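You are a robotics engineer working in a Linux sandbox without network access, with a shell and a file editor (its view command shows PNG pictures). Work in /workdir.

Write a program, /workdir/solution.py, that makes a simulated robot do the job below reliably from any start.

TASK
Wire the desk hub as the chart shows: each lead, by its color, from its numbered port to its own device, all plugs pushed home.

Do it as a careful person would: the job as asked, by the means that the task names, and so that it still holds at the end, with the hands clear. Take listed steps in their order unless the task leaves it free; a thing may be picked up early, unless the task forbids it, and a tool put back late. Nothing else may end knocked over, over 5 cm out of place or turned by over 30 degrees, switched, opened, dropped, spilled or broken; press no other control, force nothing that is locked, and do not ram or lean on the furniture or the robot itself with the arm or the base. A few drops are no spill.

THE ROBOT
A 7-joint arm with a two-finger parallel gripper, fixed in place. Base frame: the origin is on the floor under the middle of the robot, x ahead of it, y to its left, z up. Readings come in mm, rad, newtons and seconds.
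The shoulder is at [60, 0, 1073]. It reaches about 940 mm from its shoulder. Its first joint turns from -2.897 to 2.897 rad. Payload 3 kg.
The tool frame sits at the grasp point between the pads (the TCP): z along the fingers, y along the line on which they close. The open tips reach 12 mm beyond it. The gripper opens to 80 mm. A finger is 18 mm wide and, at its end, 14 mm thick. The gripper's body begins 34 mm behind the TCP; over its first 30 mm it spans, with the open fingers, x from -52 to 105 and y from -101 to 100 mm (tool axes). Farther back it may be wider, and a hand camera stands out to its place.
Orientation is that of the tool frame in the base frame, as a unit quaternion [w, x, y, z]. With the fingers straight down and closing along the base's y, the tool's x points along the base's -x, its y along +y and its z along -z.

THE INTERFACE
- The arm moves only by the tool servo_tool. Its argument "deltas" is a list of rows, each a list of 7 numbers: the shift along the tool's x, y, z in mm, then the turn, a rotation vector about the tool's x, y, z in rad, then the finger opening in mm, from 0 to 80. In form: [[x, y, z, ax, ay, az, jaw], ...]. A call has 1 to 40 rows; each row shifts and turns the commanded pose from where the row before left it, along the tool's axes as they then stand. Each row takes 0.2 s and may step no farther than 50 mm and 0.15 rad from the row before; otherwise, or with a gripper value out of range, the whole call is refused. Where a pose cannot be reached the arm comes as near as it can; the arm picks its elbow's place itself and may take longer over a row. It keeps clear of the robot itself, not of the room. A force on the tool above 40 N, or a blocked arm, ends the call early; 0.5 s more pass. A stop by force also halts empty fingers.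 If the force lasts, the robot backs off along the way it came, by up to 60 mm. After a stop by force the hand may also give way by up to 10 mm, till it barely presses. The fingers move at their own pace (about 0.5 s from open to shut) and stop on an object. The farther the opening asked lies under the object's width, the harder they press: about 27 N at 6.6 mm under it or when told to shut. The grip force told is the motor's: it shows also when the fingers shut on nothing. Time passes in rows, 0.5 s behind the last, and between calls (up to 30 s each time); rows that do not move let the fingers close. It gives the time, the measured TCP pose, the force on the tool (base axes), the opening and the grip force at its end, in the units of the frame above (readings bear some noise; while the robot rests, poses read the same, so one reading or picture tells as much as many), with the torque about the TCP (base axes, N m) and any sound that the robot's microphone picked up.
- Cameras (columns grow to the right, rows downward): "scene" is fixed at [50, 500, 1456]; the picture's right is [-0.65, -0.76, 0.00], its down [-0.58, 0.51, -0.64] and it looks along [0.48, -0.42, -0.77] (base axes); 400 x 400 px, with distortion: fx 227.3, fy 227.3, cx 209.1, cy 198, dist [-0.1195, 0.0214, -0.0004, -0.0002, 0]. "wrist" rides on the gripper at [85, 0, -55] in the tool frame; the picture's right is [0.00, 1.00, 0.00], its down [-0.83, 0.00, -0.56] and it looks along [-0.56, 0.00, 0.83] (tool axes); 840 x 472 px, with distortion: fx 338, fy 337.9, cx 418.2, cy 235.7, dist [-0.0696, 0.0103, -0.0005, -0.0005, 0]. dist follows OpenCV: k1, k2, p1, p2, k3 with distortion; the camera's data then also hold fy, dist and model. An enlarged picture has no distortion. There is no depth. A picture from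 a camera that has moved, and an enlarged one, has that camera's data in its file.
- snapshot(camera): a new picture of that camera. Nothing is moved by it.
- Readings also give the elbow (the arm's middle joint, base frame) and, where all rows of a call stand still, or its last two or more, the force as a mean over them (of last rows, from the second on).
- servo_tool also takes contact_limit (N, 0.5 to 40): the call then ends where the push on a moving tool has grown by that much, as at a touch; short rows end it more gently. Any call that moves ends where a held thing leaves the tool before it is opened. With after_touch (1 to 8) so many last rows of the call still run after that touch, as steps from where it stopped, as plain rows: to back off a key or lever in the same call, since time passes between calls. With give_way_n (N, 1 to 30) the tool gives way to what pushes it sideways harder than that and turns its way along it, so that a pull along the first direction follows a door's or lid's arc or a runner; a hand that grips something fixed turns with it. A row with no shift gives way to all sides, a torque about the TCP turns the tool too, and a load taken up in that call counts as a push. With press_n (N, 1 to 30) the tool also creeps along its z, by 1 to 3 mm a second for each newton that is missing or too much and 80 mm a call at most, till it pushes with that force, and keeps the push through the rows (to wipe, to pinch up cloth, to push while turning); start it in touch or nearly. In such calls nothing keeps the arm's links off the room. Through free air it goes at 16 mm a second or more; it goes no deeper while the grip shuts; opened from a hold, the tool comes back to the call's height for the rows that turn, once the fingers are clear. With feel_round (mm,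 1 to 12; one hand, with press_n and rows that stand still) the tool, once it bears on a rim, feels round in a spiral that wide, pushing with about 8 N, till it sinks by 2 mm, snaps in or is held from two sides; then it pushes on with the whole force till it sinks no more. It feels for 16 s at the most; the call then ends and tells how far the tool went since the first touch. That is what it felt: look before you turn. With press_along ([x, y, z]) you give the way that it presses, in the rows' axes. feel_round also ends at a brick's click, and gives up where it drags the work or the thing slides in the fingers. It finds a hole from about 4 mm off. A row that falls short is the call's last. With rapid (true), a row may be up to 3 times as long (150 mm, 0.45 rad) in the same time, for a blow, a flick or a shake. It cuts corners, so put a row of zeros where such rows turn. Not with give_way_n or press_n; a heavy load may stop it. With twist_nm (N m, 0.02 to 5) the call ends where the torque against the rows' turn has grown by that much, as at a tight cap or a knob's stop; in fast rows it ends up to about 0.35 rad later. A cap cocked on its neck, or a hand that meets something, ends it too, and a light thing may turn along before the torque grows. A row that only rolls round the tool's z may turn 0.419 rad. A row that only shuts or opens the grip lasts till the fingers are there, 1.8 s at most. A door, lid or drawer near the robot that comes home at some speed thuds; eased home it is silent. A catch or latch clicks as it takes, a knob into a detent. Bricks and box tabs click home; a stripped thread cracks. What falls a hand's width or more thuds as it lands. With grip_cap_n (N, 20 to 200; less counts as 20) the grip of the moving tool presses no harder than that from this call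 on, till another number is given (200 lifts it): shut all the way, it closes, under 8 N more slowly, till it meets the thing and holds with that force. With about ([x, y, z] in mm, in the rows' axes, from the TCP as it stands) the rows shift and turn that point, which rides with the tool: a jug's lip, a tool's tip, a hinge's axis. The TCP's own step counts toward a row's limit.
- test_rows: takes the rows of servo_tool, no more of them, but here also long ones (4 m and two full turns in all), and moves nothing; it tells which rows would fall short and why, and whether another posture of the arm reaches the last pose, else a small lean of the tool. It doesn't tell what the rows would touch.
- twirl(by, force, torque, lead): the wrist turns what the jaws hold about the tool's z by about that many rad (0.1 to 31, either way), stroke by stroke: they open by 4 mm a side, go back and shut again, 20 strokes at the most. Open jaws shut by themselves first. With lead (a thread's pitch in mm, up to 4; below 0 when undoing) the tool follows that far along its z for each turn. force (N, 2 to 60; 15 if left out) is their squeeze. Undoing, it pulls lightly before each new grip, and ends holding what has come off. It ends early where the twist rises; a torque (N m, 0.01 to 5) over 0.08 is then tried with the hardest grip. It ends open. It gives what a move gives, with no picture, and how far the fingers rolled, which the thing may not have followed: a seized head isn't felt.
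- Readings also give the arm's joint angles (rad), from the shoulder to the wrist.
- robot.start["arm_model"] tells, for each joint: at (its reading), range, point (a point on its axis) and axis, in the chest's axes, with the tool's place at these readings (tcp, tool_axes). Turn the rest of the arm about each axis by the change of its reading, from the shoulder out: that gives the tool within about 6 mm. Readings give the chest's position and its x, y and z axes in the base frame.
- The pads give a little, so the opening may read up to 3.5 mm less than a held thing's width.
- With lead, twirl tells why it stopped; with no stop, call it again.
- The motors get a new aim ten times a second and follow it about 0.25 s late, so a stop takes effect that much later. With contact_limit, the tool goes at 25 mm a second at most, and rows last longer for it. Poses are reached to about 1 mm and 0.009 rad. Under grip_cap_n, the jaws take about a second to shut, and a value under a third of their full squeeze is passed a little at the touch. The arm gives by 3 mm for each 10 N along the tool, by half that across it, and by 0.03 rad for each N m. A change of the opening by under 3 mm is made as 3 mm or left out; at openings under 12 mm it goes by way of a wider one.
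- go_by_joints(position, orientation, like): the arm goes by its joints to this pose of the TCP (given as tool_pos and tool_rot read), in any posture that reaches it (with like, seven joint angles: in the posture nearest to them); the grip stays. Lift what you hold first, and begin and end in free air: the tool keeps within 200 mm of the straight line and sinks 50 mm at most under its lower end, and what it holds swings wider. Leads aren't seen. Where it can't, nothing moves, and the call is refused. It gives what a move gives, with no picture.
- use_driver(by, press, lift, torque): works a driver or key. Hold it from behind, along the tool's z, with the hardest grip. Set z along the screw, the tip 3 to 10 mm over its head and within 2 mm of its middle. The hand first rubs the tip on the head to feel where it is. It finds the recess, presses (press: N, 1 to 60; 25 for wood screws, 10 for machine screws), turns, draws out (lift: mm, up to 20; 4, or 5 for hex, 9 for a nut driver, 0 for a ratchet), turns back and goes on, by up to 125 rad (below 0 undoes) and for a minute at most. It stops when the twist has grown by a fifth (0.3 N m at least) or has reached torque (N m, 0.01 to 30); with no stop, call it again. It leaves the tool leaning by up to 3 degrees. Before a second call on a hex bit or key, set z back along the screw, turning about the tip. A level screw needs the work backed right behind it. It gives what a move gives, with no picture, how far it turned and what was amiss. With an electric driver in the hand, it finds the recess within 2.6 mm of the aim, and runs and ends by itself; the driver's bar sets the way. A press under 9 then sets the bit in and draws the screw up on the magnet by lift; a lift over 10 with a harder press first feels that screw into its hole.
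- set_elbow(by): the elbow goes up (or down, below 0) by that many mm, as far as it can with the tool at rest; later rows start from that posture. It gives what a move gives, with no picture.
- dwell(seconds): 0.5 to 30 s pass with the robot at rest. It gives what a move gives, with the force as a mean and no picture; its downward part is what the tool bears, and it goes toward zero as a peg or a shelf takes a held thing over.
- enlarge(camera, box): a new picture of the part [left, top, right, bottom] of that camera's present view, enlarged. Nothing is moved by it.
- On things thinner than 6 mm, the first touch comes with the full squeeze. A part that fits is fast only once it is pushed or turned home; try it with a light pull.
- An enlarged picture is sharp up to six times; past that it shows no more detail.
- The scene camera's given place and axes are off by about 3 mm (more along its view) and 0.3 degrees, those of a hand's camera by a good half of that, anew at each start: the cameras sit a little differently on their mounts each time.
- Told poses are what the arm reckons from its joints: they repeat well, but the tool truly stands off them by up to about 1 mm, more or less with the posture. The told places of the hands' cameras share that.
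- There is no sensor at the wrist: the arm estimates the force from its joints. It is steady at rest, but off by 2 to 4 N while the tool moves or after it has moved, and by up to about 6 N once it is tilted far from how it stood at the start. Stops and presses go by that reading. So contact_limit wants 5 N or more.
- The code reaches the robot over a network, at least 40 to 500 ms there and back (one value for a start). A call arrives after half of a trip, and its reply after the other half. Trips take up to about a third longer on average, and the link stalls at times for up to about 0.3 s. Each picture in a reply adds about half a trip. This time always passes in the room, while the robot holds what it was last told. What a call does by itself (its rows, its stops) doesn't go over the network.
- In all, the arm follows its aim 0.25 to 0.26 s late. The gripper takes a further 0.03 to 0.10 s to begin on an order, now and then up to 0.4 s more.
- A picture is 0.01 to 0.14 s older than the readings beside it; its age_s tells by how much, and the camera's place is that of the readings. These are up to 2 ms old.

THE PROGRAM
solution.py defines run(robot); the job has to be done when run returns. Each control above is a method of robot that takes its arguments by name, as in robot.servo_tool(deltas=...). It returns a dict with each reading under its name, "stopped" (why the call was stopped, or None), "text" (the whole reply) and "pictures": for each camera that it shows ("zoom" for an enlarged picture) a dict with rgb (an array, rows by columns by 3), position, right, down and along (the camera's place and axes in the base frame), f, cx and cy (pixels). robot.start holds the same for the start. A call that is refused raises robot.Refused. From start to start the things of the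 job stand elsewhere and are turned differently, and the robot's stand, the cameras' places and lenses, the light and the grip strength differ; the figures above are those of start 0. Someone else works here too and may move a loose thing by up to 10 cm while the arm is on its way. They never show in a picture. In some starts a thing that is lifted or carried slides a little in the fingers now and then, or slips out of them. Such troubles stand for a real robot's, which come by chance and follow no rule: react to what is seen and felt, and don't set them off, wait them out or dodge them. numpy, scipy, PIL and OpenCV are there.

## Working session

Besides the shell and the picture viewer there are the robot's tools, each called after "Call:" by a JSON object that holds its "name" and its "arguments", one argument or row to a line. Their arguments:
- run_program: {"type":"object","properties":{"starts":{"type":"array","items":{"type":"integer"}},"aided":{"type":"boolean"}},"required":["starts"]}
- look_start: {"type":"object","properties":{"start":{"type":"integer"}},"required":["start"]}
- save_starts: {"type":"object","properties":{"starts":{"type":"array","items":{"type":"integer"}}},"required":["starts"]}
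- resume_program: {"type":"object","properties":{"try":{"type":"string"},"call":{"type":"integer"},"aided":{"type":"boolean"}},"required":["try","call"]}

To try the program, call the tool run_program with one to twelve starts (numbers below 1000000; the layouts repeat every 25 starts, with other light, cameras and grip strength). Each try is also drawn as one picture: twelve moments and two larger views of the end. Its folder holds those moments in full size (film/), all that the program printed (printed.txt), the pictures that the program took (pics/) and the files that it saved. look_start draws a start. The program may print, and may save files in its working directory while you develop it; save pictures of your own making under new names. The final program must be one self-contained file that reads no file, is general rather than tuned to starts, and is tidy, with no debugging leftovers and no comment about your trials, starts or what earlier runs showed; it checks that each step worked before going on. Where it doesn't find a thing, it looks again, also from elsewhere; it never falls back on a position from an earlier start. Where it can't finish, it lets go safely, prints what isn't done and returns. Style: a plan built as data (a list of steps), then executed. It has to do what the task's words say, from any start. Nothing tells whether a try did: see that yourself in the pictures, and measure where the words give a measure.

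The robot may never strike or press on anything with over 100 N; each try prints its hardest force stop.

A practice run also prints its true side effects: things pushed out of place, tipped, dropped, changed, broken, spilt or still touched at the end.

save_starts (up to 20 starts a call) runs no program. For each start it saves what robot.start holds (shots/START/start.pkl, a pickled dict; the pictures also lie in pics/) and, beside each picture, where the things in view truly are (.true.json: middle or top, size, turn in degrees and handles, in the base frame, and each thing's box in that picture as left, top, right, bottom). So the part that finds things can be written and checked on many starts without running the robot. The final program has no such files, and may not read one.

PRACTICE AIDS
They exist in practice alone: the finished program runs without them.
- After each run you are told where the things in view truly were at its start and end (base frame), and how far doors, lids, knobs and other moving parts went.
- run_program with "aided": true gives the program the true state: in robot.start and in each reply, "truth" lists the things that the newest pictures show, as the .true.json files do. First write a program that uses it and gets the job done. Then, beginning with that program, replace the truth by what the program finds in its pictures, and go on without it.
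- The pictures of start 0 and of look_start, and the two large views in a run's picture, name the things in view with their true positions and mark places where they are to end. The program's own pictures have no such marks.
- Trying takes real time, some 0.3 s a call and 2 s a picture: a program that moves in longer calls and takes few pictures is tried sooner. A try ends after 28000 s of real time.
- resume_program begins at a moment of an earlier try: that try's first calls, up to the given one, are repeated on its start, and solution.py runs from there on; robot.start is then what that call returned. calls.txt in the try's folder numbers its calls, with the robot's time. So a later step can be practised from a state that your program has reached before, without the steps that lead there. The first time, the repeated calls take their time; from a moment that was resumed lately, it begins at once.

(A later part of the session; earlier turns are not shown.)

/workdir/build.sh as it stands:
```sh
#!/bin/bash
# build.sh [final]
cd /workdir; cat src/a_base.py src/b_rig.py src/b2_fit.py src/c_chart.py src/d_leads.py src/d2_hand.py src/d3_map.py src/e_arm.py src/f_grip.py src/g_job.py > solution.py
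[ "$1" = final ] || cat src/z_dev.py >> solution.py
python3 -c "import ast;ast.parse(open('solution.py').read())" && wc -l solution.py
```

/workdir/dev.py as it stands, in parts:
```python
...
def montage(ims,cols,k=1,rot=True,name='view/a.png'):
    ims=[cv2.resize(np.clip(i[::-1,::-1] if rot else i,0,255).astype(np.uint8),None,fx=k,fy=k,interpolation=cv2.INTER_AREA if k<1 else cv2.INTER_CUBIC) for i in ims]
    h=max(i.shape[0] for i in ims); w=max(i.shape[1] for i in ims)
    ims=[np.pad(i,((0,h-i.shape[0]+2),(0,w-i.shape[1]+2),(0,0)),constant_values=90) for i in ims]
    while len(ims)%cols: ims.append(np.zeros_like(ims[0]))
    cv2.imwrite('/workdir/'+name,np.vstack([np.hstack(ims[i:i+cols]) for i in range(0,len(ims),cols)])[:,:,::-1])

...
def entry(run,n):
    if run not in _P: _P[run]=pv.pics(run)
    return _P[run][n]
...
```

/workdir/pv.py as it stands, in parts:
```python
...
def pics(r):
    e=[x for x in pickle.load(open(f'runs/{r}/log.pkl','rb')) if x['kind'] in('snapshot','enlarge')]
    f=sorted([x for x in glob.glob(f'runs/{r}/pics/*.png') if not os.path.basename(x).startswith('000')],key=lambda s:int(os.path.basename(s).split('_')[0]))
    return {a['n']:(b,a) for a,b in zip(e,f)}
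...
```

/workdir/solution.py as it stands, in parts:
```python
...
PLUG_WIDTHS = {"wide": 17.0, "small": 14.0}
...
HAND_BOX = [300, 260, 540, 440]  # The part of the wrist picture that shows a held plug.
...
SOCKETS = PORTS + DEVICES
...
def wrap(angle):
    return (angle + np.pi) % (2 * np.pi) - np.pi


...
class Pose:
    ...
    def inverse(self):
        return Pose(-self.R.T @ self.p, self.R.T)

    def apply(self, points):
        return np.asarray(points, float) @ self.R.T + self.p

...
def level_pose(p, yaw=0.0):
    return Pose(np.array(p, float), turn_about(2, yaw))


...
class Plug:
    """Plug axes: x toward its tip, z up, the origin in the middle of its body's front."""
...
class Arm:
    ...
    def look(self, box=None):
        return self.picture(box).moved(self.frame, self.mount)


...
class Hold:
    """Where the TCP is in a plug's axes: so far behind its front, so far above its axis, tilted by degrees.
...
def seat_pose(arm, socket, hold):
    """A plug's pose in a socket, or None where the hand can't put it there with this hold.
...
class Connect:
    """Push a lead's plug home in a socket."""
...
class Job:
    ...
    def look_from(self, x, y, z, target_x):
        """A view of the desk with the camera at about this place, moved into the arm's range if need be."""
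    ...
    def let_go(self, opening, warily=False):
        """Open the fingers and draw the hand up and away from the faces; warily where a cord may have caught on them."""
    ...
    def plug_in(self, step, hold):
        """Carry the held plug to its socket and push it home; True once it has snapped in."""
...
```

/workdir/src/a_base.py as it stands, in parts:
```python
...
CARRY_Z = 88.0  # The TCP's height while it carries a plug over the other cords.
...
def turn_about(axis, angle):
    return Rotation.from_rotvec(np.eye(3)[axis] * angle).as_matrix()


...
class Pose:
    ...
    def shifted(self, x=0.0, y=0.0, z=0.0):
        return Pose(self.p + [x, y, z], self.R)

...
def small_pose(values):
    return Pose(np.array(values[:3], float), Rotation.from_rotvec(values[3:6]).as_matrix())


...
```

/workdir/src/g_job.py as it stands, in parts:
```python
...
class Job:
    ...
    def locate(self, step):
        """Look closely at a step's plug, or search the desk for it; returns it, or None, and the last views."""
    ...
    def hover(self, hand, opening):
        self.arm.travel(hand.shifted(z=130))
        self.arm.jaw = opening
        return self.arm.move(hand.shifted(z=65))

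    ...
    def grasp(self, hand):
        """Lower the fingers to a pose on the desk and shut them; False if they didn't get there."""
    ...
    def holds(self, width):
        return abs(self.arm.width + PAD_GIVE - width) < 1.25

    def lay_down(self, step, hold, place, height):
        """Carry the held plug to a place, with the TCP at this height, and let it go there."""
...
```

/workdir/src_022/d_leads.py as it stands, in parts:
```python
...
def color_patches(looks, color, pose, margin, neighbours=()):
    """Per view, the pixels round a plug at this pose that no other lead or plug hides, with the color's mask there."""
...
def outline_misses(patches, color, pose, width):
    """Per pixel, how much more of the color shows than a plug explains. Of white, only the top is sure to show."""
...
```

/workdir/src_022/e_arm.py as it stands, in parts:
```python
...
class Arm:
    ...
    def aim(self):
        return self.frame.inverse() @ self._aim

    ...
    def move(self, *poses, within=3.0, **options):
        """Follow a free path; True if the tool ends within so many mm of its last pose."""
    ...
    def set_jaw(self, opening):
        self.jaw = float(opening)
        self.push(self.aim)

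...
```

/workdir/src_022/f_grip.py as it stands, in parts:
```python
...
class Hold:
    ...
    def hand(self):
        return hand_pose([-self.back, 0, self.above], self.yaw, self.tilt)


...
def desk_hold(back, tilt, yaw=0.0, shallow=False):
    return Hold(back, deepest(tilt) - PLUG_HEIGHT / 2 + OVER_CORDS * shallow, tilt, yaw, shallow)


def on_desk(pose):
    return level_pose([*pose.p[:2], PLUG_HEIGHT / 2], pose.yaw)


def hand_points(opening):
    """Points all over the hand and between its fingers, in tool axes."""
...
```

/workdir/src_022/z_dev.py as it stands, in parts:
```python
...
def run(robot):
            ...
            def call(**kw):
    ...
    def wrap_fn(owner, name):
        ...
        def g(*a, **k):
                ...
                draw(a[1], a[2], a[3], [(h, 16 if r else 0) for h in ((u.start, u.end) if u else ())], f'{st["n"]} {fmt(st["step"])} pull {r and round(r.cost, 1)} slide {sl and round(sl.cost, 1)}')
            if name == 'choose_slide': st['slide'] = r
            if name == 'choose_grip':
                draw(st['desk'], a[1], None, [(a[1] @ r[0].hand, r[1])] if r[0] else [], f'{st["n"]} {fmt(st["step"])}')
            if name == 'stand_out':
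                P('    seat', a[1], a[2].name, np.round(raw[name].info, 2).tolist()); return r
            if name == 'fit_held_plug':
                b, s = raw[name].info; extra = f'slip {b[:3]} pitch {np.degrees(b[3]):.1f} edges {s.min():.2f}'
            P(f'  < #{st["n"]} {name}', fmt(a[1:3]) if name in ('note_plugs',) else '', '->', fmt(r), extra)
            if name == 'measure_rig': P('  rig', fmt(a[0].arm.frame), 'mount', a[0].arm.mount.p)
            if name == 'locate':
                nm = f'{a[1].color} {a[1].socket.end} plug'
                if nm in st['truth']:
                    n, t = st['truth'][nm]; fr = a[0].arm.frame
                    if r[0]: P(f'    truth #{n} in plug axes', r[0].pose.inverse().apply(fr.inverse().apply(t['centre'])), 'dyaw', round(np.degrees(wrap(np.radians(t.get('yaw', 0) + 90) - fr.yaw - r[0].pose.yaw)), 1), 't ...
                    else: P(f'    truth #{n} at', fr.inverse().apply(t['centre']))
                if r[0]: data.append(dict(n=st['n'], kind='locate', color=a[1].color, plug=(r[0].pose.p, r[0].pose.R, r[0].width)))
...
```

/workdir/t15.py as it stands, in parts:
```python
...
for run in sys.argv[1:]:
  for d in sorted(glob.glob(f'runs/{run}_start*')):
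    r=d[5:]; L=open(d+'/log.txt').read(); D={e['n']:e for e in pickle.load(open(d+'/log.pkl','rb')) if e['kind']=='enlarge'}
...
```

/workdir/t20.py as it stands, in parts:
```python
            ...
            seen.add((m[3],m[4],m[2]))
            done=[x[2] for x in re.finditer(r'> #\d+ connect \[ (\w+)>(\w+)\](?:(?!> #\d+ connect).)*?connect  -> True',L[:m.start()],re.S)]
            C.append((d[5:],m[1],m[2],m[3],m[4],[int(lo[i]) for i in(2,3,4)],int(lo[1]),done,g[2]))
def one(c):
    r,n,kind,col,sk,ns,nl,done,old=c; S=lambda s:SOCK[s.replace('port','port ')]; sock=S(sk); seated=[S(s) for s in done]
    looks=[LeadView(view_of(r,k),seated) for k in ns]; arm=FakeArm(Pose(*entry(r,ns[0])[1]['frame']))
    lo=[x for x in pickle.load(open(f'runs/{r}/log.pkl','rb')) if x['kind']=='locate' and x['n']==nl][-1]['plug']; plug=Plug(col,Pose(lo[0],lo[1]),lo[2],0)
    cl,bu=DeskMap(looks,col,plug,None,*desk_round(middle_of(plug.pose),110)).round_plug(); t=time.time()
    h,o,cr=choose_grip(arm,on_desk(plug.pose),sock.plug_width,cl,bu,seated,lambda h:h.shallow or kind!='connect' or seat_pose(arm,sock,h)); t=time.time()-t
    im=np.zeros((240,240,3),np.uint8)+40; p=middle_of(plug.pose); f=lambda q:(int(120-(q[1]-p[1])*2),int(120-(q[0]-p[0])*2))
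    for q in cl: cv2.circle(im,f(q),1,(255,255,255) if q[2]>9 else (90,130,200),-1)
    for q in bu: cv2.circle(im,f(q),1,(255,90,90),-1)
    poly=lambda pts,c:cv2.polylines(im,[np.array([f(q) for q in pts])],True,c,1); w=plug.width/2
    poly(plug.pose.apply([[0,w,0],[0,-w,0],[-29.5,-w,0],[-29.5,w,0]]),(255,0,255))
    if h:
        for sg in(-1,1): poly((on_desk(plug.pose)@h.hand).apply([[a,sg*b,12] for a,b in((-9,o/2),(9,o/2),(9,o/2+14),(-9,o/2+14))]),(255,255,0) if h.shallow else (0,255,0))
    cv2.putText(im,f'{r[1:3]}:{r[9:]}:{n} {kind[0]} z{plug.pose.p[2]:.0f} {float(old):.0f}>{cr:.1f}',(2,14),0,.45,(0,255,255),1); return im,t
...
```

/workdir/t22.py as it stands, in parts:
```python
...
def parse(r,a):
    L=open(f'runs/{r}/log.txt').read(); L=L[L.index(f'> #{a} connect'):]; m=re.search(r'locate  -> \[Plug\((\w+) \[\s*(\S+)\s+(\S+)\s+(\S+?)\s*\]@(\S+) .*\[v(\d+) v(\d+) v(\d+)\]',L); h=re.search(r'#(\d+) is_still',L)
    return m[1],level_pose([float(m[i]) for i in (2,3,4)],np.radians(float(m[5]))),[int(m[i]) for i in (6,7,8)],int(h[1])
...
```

View /workdir/view/a.png

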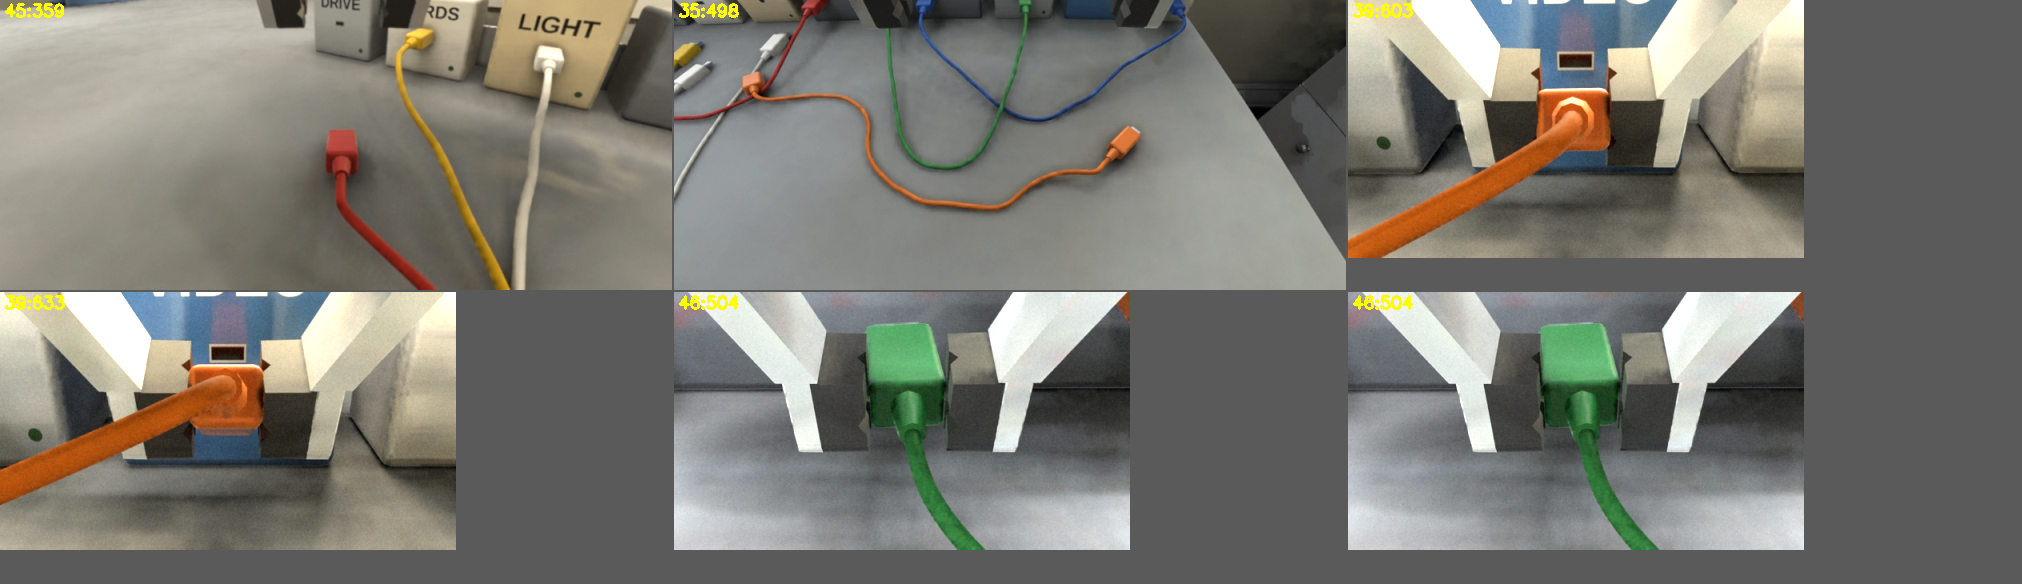

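```bash
cd /workdir && cat > expb.py <<'E'
# expb.py body.py RUNDIR:call[:seated,...] ... : dev build whose run() resumes with the logged rig frame
import sys,pickle,subprocess,re,numpy as np
subprocess.run(['./build.sh','final'],stdout=subprocess.DEVNULL); S={}
for a in sys.argv[2:]:
    r,n=a.split(':'); n=int(n); E=[e for e in pickle.load(open(f'runs/{r}/log.pkl','rb')) if 'frame' in e]; e=min(E,key=lambda e:abs(e['n']-n))
    L=open(f'runs/{r}/log.txt').read().split('\n'); seated=set(); plugs={}; hold=None
    for l in L:
        m=re.search(r'#(\d+)',l)
        if m and int(m[1])>n and not l.strip().startswith('truth'): break
        if m:=re.match(r'> #\d+ (?:connect|set_aside) \[ (\w+)>(\w+)',l): cur=(m[1],m[2])
        if 'connect  -> True' in l: seated.add(cur)
        if 'note_plugs' in l:
            for m in re.finditer(r'\[(\w+) (\w+)\]:Plug\(\w+ \[\s*(\S+)\s+(\S+)\s+(\S+?)\s*\]@(\S+)',l): plugs[m[1],m[2]]=[float(x) for x in m.groups()[2:]]
        if m:=re.search(r'(?:plug_in|lay_down) \[ \S+ Hold\(b(\S+) a(\S+) t(\S+) y0(S?)',l): hold=(float(m[1]),float(m[2]),float(m[3]),0.,bool(m[4]))
    clock=float([l for l in open(f'runs/{r}/calls.txt') if l.split()[0]==str(n)][0].split()[1])
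    S[a]=dict(clock=clock,frame=[x.tolist() for x in e['frame']],mount=[x.tolist() for x in e['mount']],seated=sorted(seated),plugs=plugs,cur=cur,hold=hold)
src=open('solution.py').read()+f'''
STATES={S!r}
SOCK={{s.name.replace(' ',''):s for s in SOCKETS}}
def resume(robot):
    name,s=min(STATES.items(),key=lambda kv:abs(kv[1]['clock']-robot.start.get('clock',0)))
    job=Job(robot); arm=job.arm; arm.frame=Pose(*map(np.array,s['frame'])); arm.mount=Pose(*map(np.array,s['mount']))
    job.seated={{Connect(c,SOCK[k]) for c,k in s['seated']}}; job.pushed=set(job.seated); arm.sounds['snap']=len(job.seated)
    job.plugs={{k:Plug(k[0],level_pose(v[:3],np.radians(v[3])),PLUG_WIDTHS[k[1]],0) for k,v in s['plugs'].items() if all(k!=d.plug for d in job.seated)}}
    if robot.start['gripper_force']>5: arm.jaw=0.0
    return name,job,Connect(s['cur'][0],SOCK[s['cur'][1]]),s['hold'] and Hold(*s['hold'])
def truth_of(job,step):
    for t in job.arm.robot.snapshot(camera='wrist')['truth']:
        if t['name']==f'{{step.color}} {{step.socket.end}} plug': return job.arm.frame.inverse().apply(t['centre']).round(1),round(np.degrees(wrap(np.radians(t['yaw']+90)-job.arm.frame.yaw))),t['tilt']
'''+open(sys.argv[1]).read()+open('src/z_dev.py').read()
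open('solution.py','w').write(src); print({k:(v['clock'],v['cur'],v['hold']) for k,v in S.items()})
E
cat > x1.py <<'E'
def run(robot):
    name,job,step,hold=resume(robot); arm=job.arm
    print(name,step,hold,seat_pose(arm,step.socket,hold) is not None)
    print('plug_in',job.plug_in(step,hold),arm.width); arm.look(HAND_BOX)
    job.seated.add(step); job.pushed.add(step); job.let_go(step.socket.plug_width+5)
    job.look_from(-55,step.socket.y,225,-30); print(truth_of(job,step))
E
python3 expb.py x1.py 022_start35:540 022_start42:529 022_start46:392
```

```text
{'022_start35:540': (858.6, ('orange', 'port6'), (15.2, 12.6, 4.0, 0.0, True)), '022_start42:529': (881.5, ('yellow', 'port3'), (20.2, 11.9, 4.0, 0.0, True)), '022_start46:392': (694.0, ('blue', 'port5'), (14.0, 12.9, 4.0, 0.0, True))}
```

Call:
{"name": "resume_program", "arguments": {
  "try": "022_start46",
  "call": 392,
  "aided": true
}}

```text
start 46: the program ran to its end; ended at 737 s after 21 calls; force stops 0; side effects: none; picture: runs/023_start46/film.png
truly, at the start (base frame, mm): red lead middle [509.0, 171.0, 742.0]; red wide plug middle [598.0, 256.0, 745.0], turned -32.0 degrees; red small plug middle [547.0, 287.0, 745.0], turned -32.0 degrees; yellow lead middle [267.0, 238.0, 742.0]; yellow wide plug middle [388.0, 260.0, 745.0], turned -65.0 degrees; yellow small plug middle [362.0, 314.0, 745.0], turned -65.0 degrees; white lead middle [392.0, 334.0, 743.0]; white wide plug middle [489.0, 412.0, 745.0], turned -31.0 degrees; white small plug middle [438.0, 443.0, 745.0], turned -31.0 degrees; green lead middle [744.0, -79.0, 742.0]; green wide plug middle [769.0, 42.0, 745.0], turned -26.0 degrees; green small plug middle [822.0, 14.0, 745.0], turned -26.0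 degrees; orange lead middle [598.0, 60.0, 743.0]; orange wide plug middle [597.0, 183.0, 745.0], turned -14.0 degrees; orange small plug middle [656.0, 169.0, 745.0], turned -14.0 degrees; blue lead middle [582.0, 45.0, 744.0]
truly, at the end (base frame, mm): red lead middle [415.0, 351.0, 757.0]; red wide plug middle [577.0, 329.0, 776.0], turned -45.0 degrees; yellow lead middle [208.0, 275.0, 742.0]; yellow wide plug middle [332.0, 303.0, 745.0], turned -66.0 degrees; white lead middle [331.0, 342.0, 743.0]; white wide plug middle [468.0, 375.0, 745.0], turned -64.0 degrees; white small plug middle [414.0, 379.0, 745.0], turned -63.0 degrees; green lead middle [691.0, -157.0, 742.0]; green wide plug middle [703.0, -26.0, 745.0], turned -9.0 degrees; green small plug middle [758.0, -65.0, 745.0], turned -23.0 degrees; orange lead middle [688.0, 106.0, 765.0]; orange wide plug middle [697.0, 209.0, 776.0], turned -45.0 degrees; orange small plug middle [815.0, 89.0, 776.0], turned -46.0 degrees; blue lead middle [723.0, 61.0, 759.0]; blue wide plug middle [673.0, 233.0, 776.0], turned -45.0 degrees; blue small plug middle [878.0, 28.0, 776.0], turned -45.0 degrees
022_start46:392 blue lead into port 5 Hold(back=14.0, above=12.9, tilt=4.0, yaw=0.0, shallow=True) True
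plug_in True 15.9
(array([-14.7, -50.7,  35.7]), 0, 90)
```

Call:
{"name": "resume_program", "arguments": {
  "try": "022_start42",
  "call": 529,
  "aided": true
}}

```text
start 42: the program ran to its end; ended at 917 s after 17 calls; force stops 0; side effects: none; picture: runs/024_start42/film.png
truly, at the start (base frame, mm): red lead middle [308.0, 414.0, 744.0]; red wide plug middle [297.0, 539.0, 745.0], turned 15.0 degrees; red small plug middle [242.0, 513.0, 745.0], turned 18.0 degrees; yellow lead middle [-6.0, 488.0, 742.0]; yellow wide plug middle [-7.0, 612.0, 745.0], turned 14.0 degrees; yellow small plug middle [-65.0, 595.0, 745.0], turned 14.0 degrees; white lead middle [50.0, 494.0, 744.0]; white wide plug middle [119.0, 586.0, 745.0], turned -18.0 degrees; white small plug middle [71.0, 625.0, 745.0], turned -18.0 degrees; green lead middle [554.0, 390.0, 742.0]; green wide plug middle [579.0, 511.0, 745.0], turned -26.0 degrees; green small plug middle [632.0, 483.0, 745.0], turned -26.0 degrees; orange lead middle [389.0, 504.0, 746.0]; orange wide plug middle [338.0, 613.0, 745.0], turned 12.0 degrees; orange small plug middle [397.0, 625.0, 745.0], turned 12.0 degrees; blue lead middle [386.0, 398.0, 742.0]
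truly, at the end (base frame, mm): red lead middle [109.0, 543.0, 757.0]; red wide plug middle [225.0, 640.0, 776.0], turned 0.0 degrees; red small plug middle [-30.0, 639.0, 776.0], turned 1.0 degrees; yellow lead middle [139.0, 540.0, 752.0]; yellow wide plug middle [293.0, 640.0, 776.0], turned 0.0 degrees; white lead middle [181.0, 531.0, 755.0]; white wide plug middle [259.0, 640.0, 776.0], turned -1.0 degrees; white small plug middle [145.0, 640.0, 777.0], turned 0.0 degrees; green lead middle [400.0, 526.0, 757.0]; green wide plug middle [328.0, 640.0, 776.0], turned 1.0 degrees; green small plug middle [475.0, 639.0, 776.0], turned 0.0 degrees; orange lead middle [480.0, 527.0, 757.0]; orange wide plug middle [395.0, 640.0, 776.0], turned 0.0 degrees; orange small plug middle [563.0, 639.0, 776.0], turned 0.0 degrees; blue lead middle [509.0, 550.0, 756.0]; blue wide plug middle [362.0, 640.0, 776.0], turned 1.0 degrees
022_start42:529 yellow lead into port 3 Hold(back=20.2, above=11.9, tilt=4.0, yaw=0.0, shallow=True) True
plug_in True 15.9
(array([-15.5,  16.5,  36.1]), 0, 90)
```

Call:
{"name": "resume_program", "arguments": {
  "try": "022_start35",
  "call": 540,
  "aided": true
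}}

```text
start 35: the program ran to its end; ended at 899 s after 21 calls; force stops 0; side effects: none; picture: runs/025_start35/film.png
truly, at the start (base frame, mm): red lead middle [189.0, 396.0, 742.0]; red wide plug middle [243.0, 506.0, 745.0], turned -12.0 degrees; red small plug middle [185.0, 518.0, 745.0], turned -12.0 degrees; yellow lead middle [-18.0, 469.0, 742.0]; yellow wide plug middle [9.0, 590.0, 745.0], turned 1.0 degrees; yellow small plug middle [-51.0, 587.0, 745.0], turned 1.0 degrees; white lead middle [66.0, 494.0, 742.0]; white wide plug middle [123.0, 604.0, 745.0], turned -13.0 degrees; white small plug middle [65.0, 618.0, 745.0], turned -13.0 degrees; green lead middle [544.0, 439.0, 742.0]; green wide plug middle [519.0, 559.0, 745.0], turned -2.0 degrees; green small plug middle [579.0, 556.0, 745.0], turned -2.0 degrees; orange lead middle [267.0, 496.0, 742.0]; orange wide plug middle [249.0, 622.0, 745.0], turned -34.0 degrees; orange small plug middle [298.0, 588.0, 745.0], turned -34.0 degrees; blue lead middle [483.0, 502.0, 742.0]
truly, at the end (base frame, mm): red lead middle [47.0, 542.0, 757.0]; red wide plug middle [175.0, 640.0, 776.0], turned 0.0 degrees; red small plug middle [-81.0, 639.0, 776.0], turned 1.0 degrees; yellow lead middle [-16.0, 443.0, 742.0]; yellow wide plug middle [9.0, 590.0, 745.0], turned 1.0 degrees; yellow small plug middle [-99.0, 521.0, 745.0], turned 9.0 degrees; white lead middle [91.0, 461.0, 742.0]; white wide plug middle [123.0, 603.0, 745.0], turned -7.0 degrees; white small plug middle [51.0, 552.0, 745.0], turned -15.0 degrees; green lead middle [352.0, 527.0, 755.0]; green wide plug middle [277.0, 640.0, 776.0], turned 0.0 degrees; green small plug middle [425.0, 639.0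, 776.0], turned 0.0 degrees; orange lead middle [436.0, 564.0, 760.0]; orange wide plug middle [345.0, 640.0, 776.0], turned 0.0 degrees; orange small plug middle [513.0, 639.0, 776.0], turned 0.0 degrees; blue lead middle [450.0, 552.0, 757.0]
022_start35:540 orange lead into port 6 Hold(back=15.2, above=12.6, tilt=4.0, yaw=0.0, shallow=True) True
plug_in True 16.1
(array([-14.9, -86.4,  35.7]), 0, 89)
```

```bash
cd /workdir; ls runs | tail -3; for r in runs/02[3-5]_*; do echo $r; grep -v "carry\|way_over" $r/log.txt | sed -n '7,18p' | cut -c1-150; done
```

```text
023_start46
024_start42
025_start35
runs/023_start46
      #6 t712 servo p[-79.  -51.6 153.5] F[ 0.7 -1.1  0.2] w15.9 {'contact_limit': 9.0}   
      #7 t716 servo p[-78.5 -51.2  88.3] F[0.5 0.8 0.3] w15.9 {'contact_limit': 9.0}   
      #8 t718 servo p[-47.  -50.9  71.1] F[0.7 0.6 0.2] w15.9 {'contact_limit': 9.0}   
      #9 t720 servo p[-46.9 -51.6  41.7] F[1.2 0.9 1.2] w15.9 {'contact_limit': 9.0}   
  < #10 fit_held_plug  -> [-28.9 -51.5  31.4]@-0 slip [4.  0.2 2.9] pitch -4.1 edges 0.83
    socket off [ 0. -0.  0.]
  < #10 line_up  -> [-17.2 -51.2  47.6]@-0 
      #11 t723 servo p[-30.8 -51.   47.8] F[ 1.5 -1.1  1.5] w15.9    
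      #12 t726 servo p[-18.4 -50.9  48.3] F[-22.3   4.3   9.9] w15.9 {'contact_limit': np.float64(32.0)} snap  
      #13 t727 servo p[-18.4 -50.8  48.3] F[-15.3   2.5   7.3] w15.9    
  < #13 push_home  -> True 
  < #13 plug_in  -> True 
runs/024_start42
  < #6 fit_held_plug  -> [-33.3  17.7  29. ]@-0 slip [-1.2  0.9  1. ] pitch -1.0 edges 0.74
    socket off [0.  0.5 0. ]
  < #6 line_up  -> [-18.8  16.4  47.7]@-0 
      #7 t904 servo p[-31.8  16.3  47.6] F[-0.3  0.2  0.5] w15.9    
      #8 t907 servo p[-20.   16.4  48.2] F[-23.2   4.5   9.4] w15.9 {'contact_limit': np.float64(32.0)} snap  
      #9 t908 servo p[-20.   16.4  48.1] F[-14.4   3.6   6.7] w15.9    
  < #9 push_home  -> True 
  < #9 plug_in  -> True 
      #11 t910 servo p[-20.   16.4  48.1] F[-0.1  0.1  0.9] w21.9    
      #12 t912 servo p[-23.9  16.3  77. ] F[1.5 0.6 1.2] w21.9    
      #13 t913 servo p[-70.   16.1 150. ] F[0.5 0.8 0.4] w21.9    
      #14 t914 servo p[-69.6  16.1 150.1] F[0.3 0.7 0.7] w79.9    
runs/025_start35
      #6 t876 servo p[-80.4 -85.  189.8] F[ 1.8  1.1 -1.6] w16.1 {'contact_limit': 9.0}   
      #7 t881 servo p[-80.  -84.4  88.5] F[1.1 0.5 0.5] w16.1 {'contact_limit': 9.0}   
      #8 t883 servo p[-47.9 -84.8  70.6] F[0.6 0.6 0.7] w16.1 {'contact_limit': 9.0}   
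      #9 t885 servo p[-48.5 -85.1  42. ] F[ 0.6  2.  -0.3] w16.1 {'contact_limit': 9.0}   
  < #10 fit_held_plug  -> [-33.  -83.6  30.9]@-0 slip [0.3 1.5 1.9] pitch 2.3 edges 0.75
    socket off [0.  0.4 0.3]
  < #10 line_up  -> [-16.  -86.2  46.6]@0 
      #11 t887 servo p[-29.2 -86.1  46.3] F[0.8 0.5 0.2] w16.1    
      #12 t890 servo p[-16.6 -86.3  47.5] F[-20.9   4.6   8.4] w16.1 {'contact_limit': np.float64(32.0)} snap  
      #13 t891 servo p[-16.7 -86.3  47.5] F[-14.1   3.5   6.5] w16.1    
  < #13 push_home  -> True 
  < #13 plug_in  -> True 
```

```bash
cd /workdir && cat > x2.py <<'E'
def rolled(angle): return Pose(np.zeros(3),turn_about(0,angle))
def roll_of(looks,plug,width):
    pose=level_pose(plug.pose.p,plug.pose.yaw); P=color_patches(looks,plug.color,pose,6); rolls=np.radians(np.arange(-75,91,15))
    out=[np.mean(least_squares(lambda v:np.r_[outline_misses(P,plug.color,pose@small_pose([*v[:3],0,*v[3:]])@rolled(r),width-.6),v[2]/3,v[3]/.1],[0]*5,x_scale=[1,1,1,.1,.05],ftol=1e-3,max_nfev=12).fun**2) for r in rolls]
    return rolls[np.argmin(out)]
def run(robot):
    name,job,step,hold=resume(robot); arm=job.arm; W=step.socket.plug_width
    place=level_pose({'35':[-105,20,5.5],'42':[-115,60,5.5],'46':[-105,-50,5.5]}[name[9:11]])
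    job.lay_down(step,hold,place,CARRY_Z)
    for n in range(4):
        plug,looks=job.locate(step); roll=roll_of(looks,plug,W); T=truth_of(job,step)
        place=on_desk(plug.pose); hold=desk_hold(18,9); hand=place@hold.hand
        ok=job.hover(hand,W+12) and job.grasp(hand); print(n,T,'roll',round(np.degrees(roll)),'grip',ok,arm.width)
        arm.move(arm.aim.shifted(z=12)); arm.look(HAND_BOX)
        if job.holds(W): print('plug_in',job.plug_in(step,hold)); break
        centre=place.shifted(z=4); turn=-np.sign(roll)*np.radians(40)
        goal=centre@rolled(turn)@centre.inverse()@hand
        goal=goal.shifted(z=3-goal.apply(hand_points(W+10))[:,2].min())
        arm.move(goal.shifted(z=5),goal,step=10,contact_limit=6); print('   z',arm.pose.p[2].round(1)); arm.look(HAND_BOX)
        arm.set_jaw(W+10); arm.move(arm.aim.shifted(z=30),hand.shifted(z=100)); arm.set_jaw(80)
    job.let_go(W+5)
E
python3 expb.py x2.py 022_start35:540 022_start42:529 022_start46:392 >/dev/null
```

```text
(no output)
```

Call:
{"name": "resume_program", "arguments": {
  "try": "022_start35",
  "call": 540,
  "aided": true
}}

```text
start 35: the program ran to its end; ended at 978 s after 87 calls; force stops 0; side effects: none; picture: runs/026_start35/film.png
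truly, at the start (base frame, mm): red lead middle [189.0, 396.0, 742.0]; red wide plug middle [243.0, 506.0, 745.0], turned -12.0 degrees; red small plug middle [185.0, 518.0, 745.0], turned -12.0 degrees; yellow lead middle [-18.0, 469.0, 742.0]; yellow wide plug middle [9.0, 590.0, 745.0], turned 1.0 degrees; yellow small plug middle [-51.0, 587.0, 745.0], turned 1.0 degrees; white lead middle [66.0, 494.0, 742.0]; white wide plug middle [123.0, 604.0, 745.0], turned -13.0 degrees; white small plug middle [65.0, 618.0, 745.0], turned -13.0 degrees; green lead middle [544.0, 439.0, 742.0]; green wide plug middle [519.0, 559.0, 745.0], turned -2.0 degrees; green small plug middle [579.0, 556.0, 745.0], turned -2.0 degrees; orange lead middle [267.0, 496.0, 742.0]; orange wide plug middle [249.0, 622.0, 745.0], turned -34.0 degrees; orange small plug middle [298.0, 588.0, 745.0], turned -34.0 degrees; blue lead middle [483.0, 502.0, 742.0]
truly, at the end (base frame, mm): red lead middle [47.0, 542.0, 757.0]; red wide plug middle [175.0, 640.0, 776.0], turned 0.0 degrees; red small plug middle [-81.0, 639.0, 776.0], turned 1.0 degrees; yellow lead middle [-16.0, 443.0, 742.0]; yellow wide plug middle [9.0, 590.0, 745.0], turned 1.0 degrees; yellow small plug middle [-99.0, 521.0, 745.0], turned 9.0 degrees; white lead middle [91.0, 461.0, 742.0]; white wide plug middle [123.0, 603.0, 745.0], turned -7.0 degrees; white small plug middle [51.0, 552.0, 745.0], turned -15.0 degrees; green lead middle [352.0, 527.0, 755.0]; green wide plug middle [277.0, 640.0, 776.0], turned 0.0 degrees; green small plug middle [425.0, 639.0, 776.0], turned 0.0 degrees; orange lead middle [387.0, 517.0, 751.0]; orange wide plug middle [212.0, 518.0, 748.0], turned 10.0 degrees; orange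 small plug middle [513.0, 639.0, 776.0], turned 0.0 degrees; blue lead middle [449.0, 552.0, 757.0]
0 (array([-120.7,   22.8,    7.7]), 0, 90) roll -15 grip True 18.2
   z 44.6
1 (array([-123.7,   27.8,    7.7]), 1, 90) roll -15 grip True 18.1
   z 44.6
2 (array([-127.7,   33.8,    7.7]), 4, 90) roll -15 grip True 18.1
   z 43.7
3 (array([-132.7,   40.8,    7.7]), 5, 89) roll -15 grip True 18.1
   z 44.7
```

Call:
{"name": "resume_program", "arguments": {
  "try": "022_start46",
  "call": 392,
  "aided": true
}}

```text
start 46: the program ran to its end; ended at 847 s after 92 calls; force stops 0; side effects: none; picture: runs/027_start46/film.png
truly, at the start (base frame, mm): red lead middle [509.0, 171.0, 742.0]; red wide plug middle [598.0, 256.0, 745.0], turned -32.0 degrees; red small plug middle [547.0, 287.0, 745.0], turned -32.0 degrees; yellow lead middle [267.0, 238.0, 742.0]; yellow wide plug middle [388.0, 260.0, 745.0], turned -65.0 degrees; yellow small plug middle [362.0, 314.0, 745.0], turned -65.0 degrees; white lead middle [392.0, 334.0, 743.0]; white wide plug middle [489.0, 412.0, 745.0], turned -31.0 degrees; white small plug middle [438.0, 443.0, 745.0], turned -31.0 degrees; green lead middle [744.0, -79.0, 742.0]; green wide plug middle [769.0, 42.0, 745.0], turned -26.0 degrees; green small plug middle [822.0, 14.0, 745.0], turned -26.0 degrees; orange lead middle [598.0, 60.0, 743.0]; orange wide plug middle [597.0, 183.0, 745.0], turned -14.0 degrees; orange small plug middle [656.0, 169.0, 745.0], turned -14.0 degrees; blue lead middle [582.0, 45.0, 744.0]
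truly, at the end (base frame, mm): red lead middle [415.0, 351.0, 757.0]; red wide plug middle [577.0, 329.0, 776.0], turned -45.0 degrees; red small plug middle [395.0, 509.0, 776.0], turned -45.0 degrees; yellow lead middle [208.0, 275.0, 742.0]; yellow wide plug middle [332.0, 303.0, 745.0], turned -66.0 degrees; yellow small plug middle [298.0, 348.0, 745.0], turned -75.0 degrees; white lead middle [331.0, 342.0, 743.0]; white wide plug middle [468.0, 375.0, 745.0], turned -64.0 degrees; white small plug middle [414.0, 379.0, 745.0], turned -63.0 degrees; green lead middle [688.0, -154.0, 742.0]; green wide plug middle [704.0, -23.0, 745.0], turned -14.0 degrees; green small plug middle [758.0, -65.0, 745.0], turned -23.0 degrees; orange lead middle [683.0, 97.0, 758.0]; orange wide plug middle [697.0, 209.0, 776.0], turned -45.0 degrees; blue lead middle [717.0, 35.0, 755.0]; blue wide plug middle [603.0, 155.0, 750.0], turned 18.0 degrees
0 (array([-111.5,  -48.6,    8.7]), 46, 90) roll -30 grip True 18.9
   z 44.2
1 (array([-117.9,  -54.9,    9.7]), 62, 81) roll -30 grip True 18.5
   z 50.1
2 (array([-117.9,  -56.4,    9.7]), 63, 82) roll -30 grip True 18.5
   z 49.2
3 (array([-116.5,  -56.4,    9.7]), 61, 83) roll -30 grip True 18.6
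   z 55.3
```

```bash
cd /workdir && python3 - <<'E'
import pv
for r in ('026_start35','027_start46'): print({n:v[1]['kind'][0] for n,v in pv.pics(r).items()})
E
python3 pv.py 027_start46 3 0.6 9 11 13 20 23 31 && cp view/a.png /tmp/a1.png && python3 pv.py 022_start46 3 0.6 382 384 386 && cp view/a.png /tmp/a0.png && python3 pv.py 026_start35 3 0.6 9 11 20 && python3 -c "
import cv2,numpy as np
I=[cv2.imread(f) for f in ('/tmp/a0.png','/tmp/a1.png','view/a.png')]; w=max(i.shape[1] for i in I)
cv2.imwrite('view/a.png',np.vstack([np.pad(i,((0,0),(0,w-i.shape[1]),(0,0))) for i in I]))"
```

```text
{9: 's', 11: 's', 13: 's', 14: 's', 21: 'e', 23: 'e', 28: 's', 30: 's', 32: 's', 33: 's', 40: 'e', 42: 'e', 47: 's', 49: 's', 51: 's', 52: 's', 59: 'e', 61: 'e', 66: 's', 68: 's', 70: 's', 71: 's', 78: 'e', 80: 'e'}
{9: 's', 11: 's', 13: 's', 14: 's', 21: 'e', 23: 'e', 28: 's', 30: 's', 32: 's', 33: 's', 41: 'e', 43: 'e', 49: 's', 51: 's', 53: 's', 54: 's', 62: 'e', 64: 'e', 70: 's', 72: 's', 74: 's', 75: 's', 83: 'e', 85: 'e'}
```

View /workdir/view/a.png

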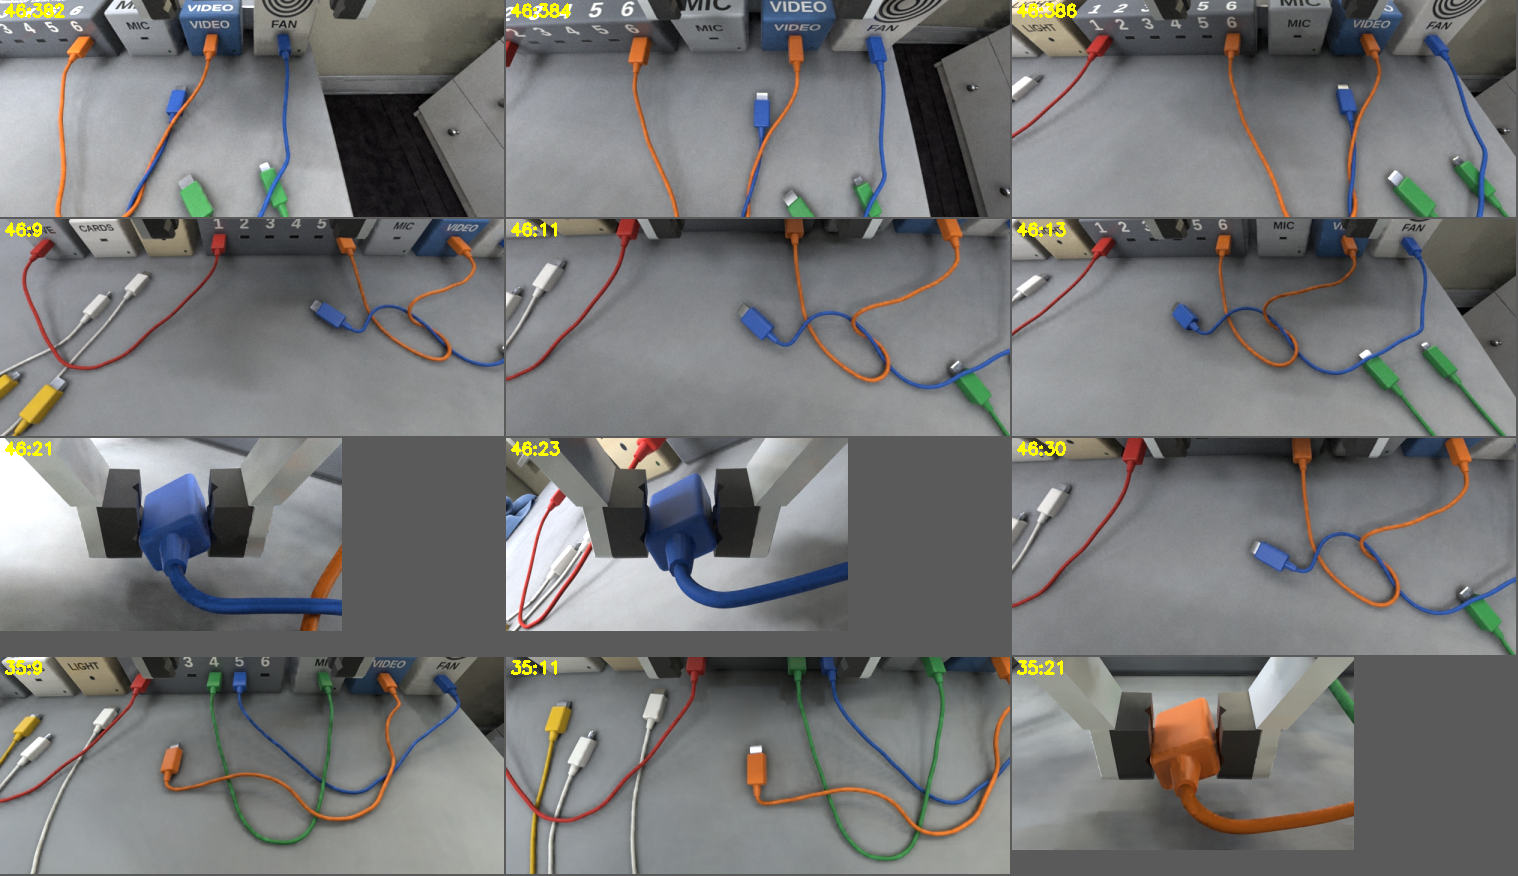

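```bash
cd /workdir && cat t15.py | head -40; cat > t23.py <<'E'
# all held fits in runs with large slips, against truth
from dev import *
import re
ims=[]
for run in sys.argv[1:]:
  for d in sorted(glob.glob(f'runs/{run}_start*')):
    L=open(d+'/log.txt').read()
    for m in re.finditer(r'#(\d+) fit_held_plug  -> (?:\[\s*(\S+)\s+(\S+)\s+(\S+?)\s*\]\S+|None) slip \[\s*(\S+)\s+(\S+)\s+(\S+?)\s*\] pitch (\S+) edges (\S+)\n.*\n.*line_up  -> (\S+)',L):
        n=int(m[1]); s=[float(m[i]) for i in (5,6,7,8,9)]
        if m[10]=='None' or abs(s[2])>3 or abs(s[3])>7:
            f,e=entry(d[5:],n); c=e['ctx']; fr=Pose(*e['frame']); T=[t for t in e['truth'] or [] if t['name']==f"{c['color']} {SOCK[c['socket']].end} plug"]
            exp=Pose(*e['tool'])@Hold(*c['hold']).hand.inverse()
            print(d[5:],n,c['color'],c['socket'],np.round(c['hold'],0),'w',e['width'],'fit',s,'ASKEW' if m[10]=='None' else '','true',T and ((exp.inverse().apply(fr.inverse().apply(T[0]['centre']))+[15.3,0,0]).round(1),T[0]['tilt']))
            im=cv2.resize(cv2.imread(f)[::-1,::-1,::-1],(400,300),interpolation=cv2.INTER_AREA); cv2.putText(im,f'{d[5:8]} {d[14:]}:{n}',(4,16),0,.55,(255,255,0),2); ims.append(im)
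montage(ims,5,.75,rot=False)
E
python3 t23.py 022 017 015
```

```text
from dev import *
import re
rows=[]
for run in sys.argv[1:]:
  for d in sorted(glob.glob(f'runs/{run}_start*')):
    r=d[5:]; L=open(d+'/log.txt').read(); D={e['n']:e for e in pickle.load(open(d+'/log.pkl','rb')) if e['kind']=='enlarge'}
    for m in re.finditer(r'#(\d+) fit_held_plug  -> (\S+).*slip \[\s*(\S+)\s+(\S+)\s+(\S+?)\s*\] pitch (\S+) edges (\S+)',L):
        n=int(m[1]); e=D[n]; c=e['ctx']; s=SOCK[c['socket']]; t=[t for t in e['truth'] or [] if t['name']==f"{c['color']} {s.end} plug"]
        nxt=re.search(r'push_home  -> (\w+)|line_up  -> None',L[m.end():]); res=nxt and (nxt[1] or 'ASKEW')
        if not t: continue
        t=t[0]; exp=Pose(*e['tool'])@Hold(*c['hold']).hand.inverse(); q=exp.inverse().apply(Pose(*e['frame']).inverse().apply(t['centre']))
        Ln=t['size'][2]; q[0]-=s.tip-Ln/2
        rows.append((r,n,c['color'],s.name,[float(m[i]) for i in (3,4,5,6,7)],q,t['tilt'],res))
F=np.array([r[4] for r in rows]); Q=np.array([r[5] for r in rows]); T=np.array([r[6] for r in rows])
print(len(rows),'truth median',np.median(Q,0),'fit median',np.median(F,0))
for r in rows:
    f,q=r[4],r[5]
    if abs(f[2]-.4)>1.2 or abs(f[3])>3.5 or abs(q[2]-np.median(Q[:,2]))>1.6 or r[6]<86 or r[7]!='True':
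        print(r[0][:3],r[0][9:],r[1],r[2][:3],r[3].replace(' ',''),'fit %.0f %.1f %.1f p%.0f e%.2f'%tuple(f),'| true %.0f %.1f %.1f'%tuple(q-np.median(Q,0)),'p',90-r[6],r[7])
022_start25 311 red port 1 [15. 10. 14.] w 16.4 fit [-4.5, 0.5, 1.9, 4.9, 0.8] ASKEW true (array([-3.5,  0.6,  1.9]), 84)
022_start35 488 orange VIDEO [30.  9.  4.] w 13.1 fit [-3.3, 1.0, 6.1, 1.4, 0.49] ASKEW true (array([ 3.7, -0. ,  1.7]), 93)
022_start39 603 orange VIDEO [20.  9. 20.] w 13.5 fit [-0.3, 0.1, 1.5, 12.2, 0.49] ASKEW true (array([-0.9,  0. ,  4.3]), 75)
022_start39 633 orange VIDEO [20.  9. 20.] w 14.0 fit [0.0, 0.0, 5.1, 10.2, 0.18] ASKEW true (array([-0.4, -0.6,  6.5]), 69)
022_start45 373 red DRIVE [20. 11. 29.] w 13.3 fit [0.8, -0.7, 5.2, -0.2, 0.14] ASKEW true (array([-1.8,  0.1,  3.6]), 77)
022_start46 510 green port 4 [30.  8.  4.] w 16.2 fit [4.5, 0.8, 4.4, -11.2, 0.46]  true (array([3.9, 1. , 1.3]), 100)
022_start46 715 blue port 5 [20. 10. 20.] w 16.5 fit [1.8, -0.4, 2.3, 10.6, 0.42]  true (array([ 1.3, -0.1,  4. ]), 74)
022_start48 364 blue FAN [28. 10. 29.] w 13.2 fit [2.3, 1.0, -3.2, 6.9, 0.41]  true []
022_start48 370 blue FAN [28. 10. 29.] w 13.2 fit [0.7, 1.4, -3.7, 7.0, 0.5] ASKEW true []
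022_start48 528 yellow port 3 [20. 10. 20.] w 16.1 fit [-1.7, 1.1, 1.7, -9.0, 0.77]  true (array([ 0.4, -2.1, -1.6]), 99)
017_start12 440 green port 4 [19. 10. 20.] w 16.2 fit [1.7, 0.3, 0.6, 7.9, 0.56]  true (array([ 1.3, -0.1,  2.6]), 82)
017_start15 612 yellow port 3 [30.  8.  4.] w 16.0 fit [-0.2, 1.0, 3.3, 0.0, 0.0] ASKEW true (array([2.4, 0.8, 3.4]), 107)
017_start16 282 white port 2 [30.  8.  4.] w 16.2 fit [3.0, 0.0, 1.9, -9.8, 0.19]  true (array([-1.3, -0.1,  1. ]), 96)
017_start8 590 green port 4 [18. 12. 25.] w 16.2 fit [1.7, -0.5, 7.0, -0.7, 0.15] ASKEW true (array([ 1.2, -0.8,  3.9]), 82)
017_start8 622 green port 4 [29.  8.  4.] w 17.0 fit [7.3, 0.5, -2.2, 15.9, 0.1] ASKEW true (array([1.2, 0.2, 4.5]), 72)
015_start0 308 red port 1 [15. 10. 14.] w 16.5 fit [-0.5, -0.0, 0.3, 8.0, 0.75] ASKEW true (array([ 1.1, -0.2,  1.2]), 82)
015_start0 342 red port 1 [15. 11. 14.] w 16.5 fit [-1.5, 0.2, 0.8, 11.2, 0.83] ASKEW true (array([ 0.6, -0.4,  2.7]), 79)
015_start0 377 red port 1 [23.  8.  4.] w 16.5 fit [0.8, 0.2, 2.2, 10.9, 0.73] ASKEW true (array([ 2.8, -0.4,  3.6]), 79)
015_start0 412 red port 1 [23.  8.  4.] w 16.5 fit [0.7, -0.0, 2.0, 8.7, 0.57] ASKEW true (array([ 2.4, -0.4,  3.3]), 81)
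015_start0 493 orange VIDEO [28. 10. 29.] w 13.2 fit [-0.2, 0.2, -3.1, 6.4, 0.54]  true (array([-1.3, -0.2, -0.3]), 90)
015_start0 501 orange VIDEO [28. 10. 29.] w 13.2 fit [0.2, 0.1, -3.2, 6.4, 0.45]  true (array([-1.9, -0.4,  0.4]), 92)
015_start0 507 orange VIDEO [28. 10. 29.] w 13.2 fit [-7.2, 0.6, -3.7, 8.3, 0.5] ASKEW true (array([-6.8,  0.1,  1.2]), 101)
015_start0 533 orange VIDEO [20. 10. 29.] w 13.4 fit [-3.3, 0.0, -1.3, 7.1, 0.54]  true (array([-1.6, -0.1,  1. ]), 88)
015_start0 539 orange VIDEO [20. 10. 29.] w 13.4 fit [-5.5, 0.2, -1.0, 7.2, 0.54]  true (array([-4.2,  0.1,  1.8]), 90)
015_start0 546 orange VIDEO [20. 10. 29.] w 13.4 fit [-9.5, 0.2, -1.1, 7.3, 0.56] ASKEW true (array([-8.7, -0.5,  2.3]), 93)
015_start10 534 white LIGHT [28. 10. 29.] w 13.2 fit [0.3, 0.1, -3.5, 0.0, 0.07]  true (array([1.3, 0. , 0.4]), 90)
015_start16 548 red port 1 [29.  8.  4.] w 16.5 fit [-5.2, -0.5, 7.3, -1.1, 0.69] ASKEW true (array([-0.5,  0.3,  2.9]), 95)
015_start2 439 green port 4 [19. 10. 20.] w 15.9 fit [0.0, 0.2, 1.7, -8.8, 0.84] ASKEW true (array([ 0.4,  0.2, -1.1]), 98)
015_start2 465 green port 4 [20.  9. 20.] w 16.2 fit [-1.3, 0.2, 5.1, 0.4, 0.26] ASKEW true (array([-1. , -0.1,  3.7]), 90)
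```

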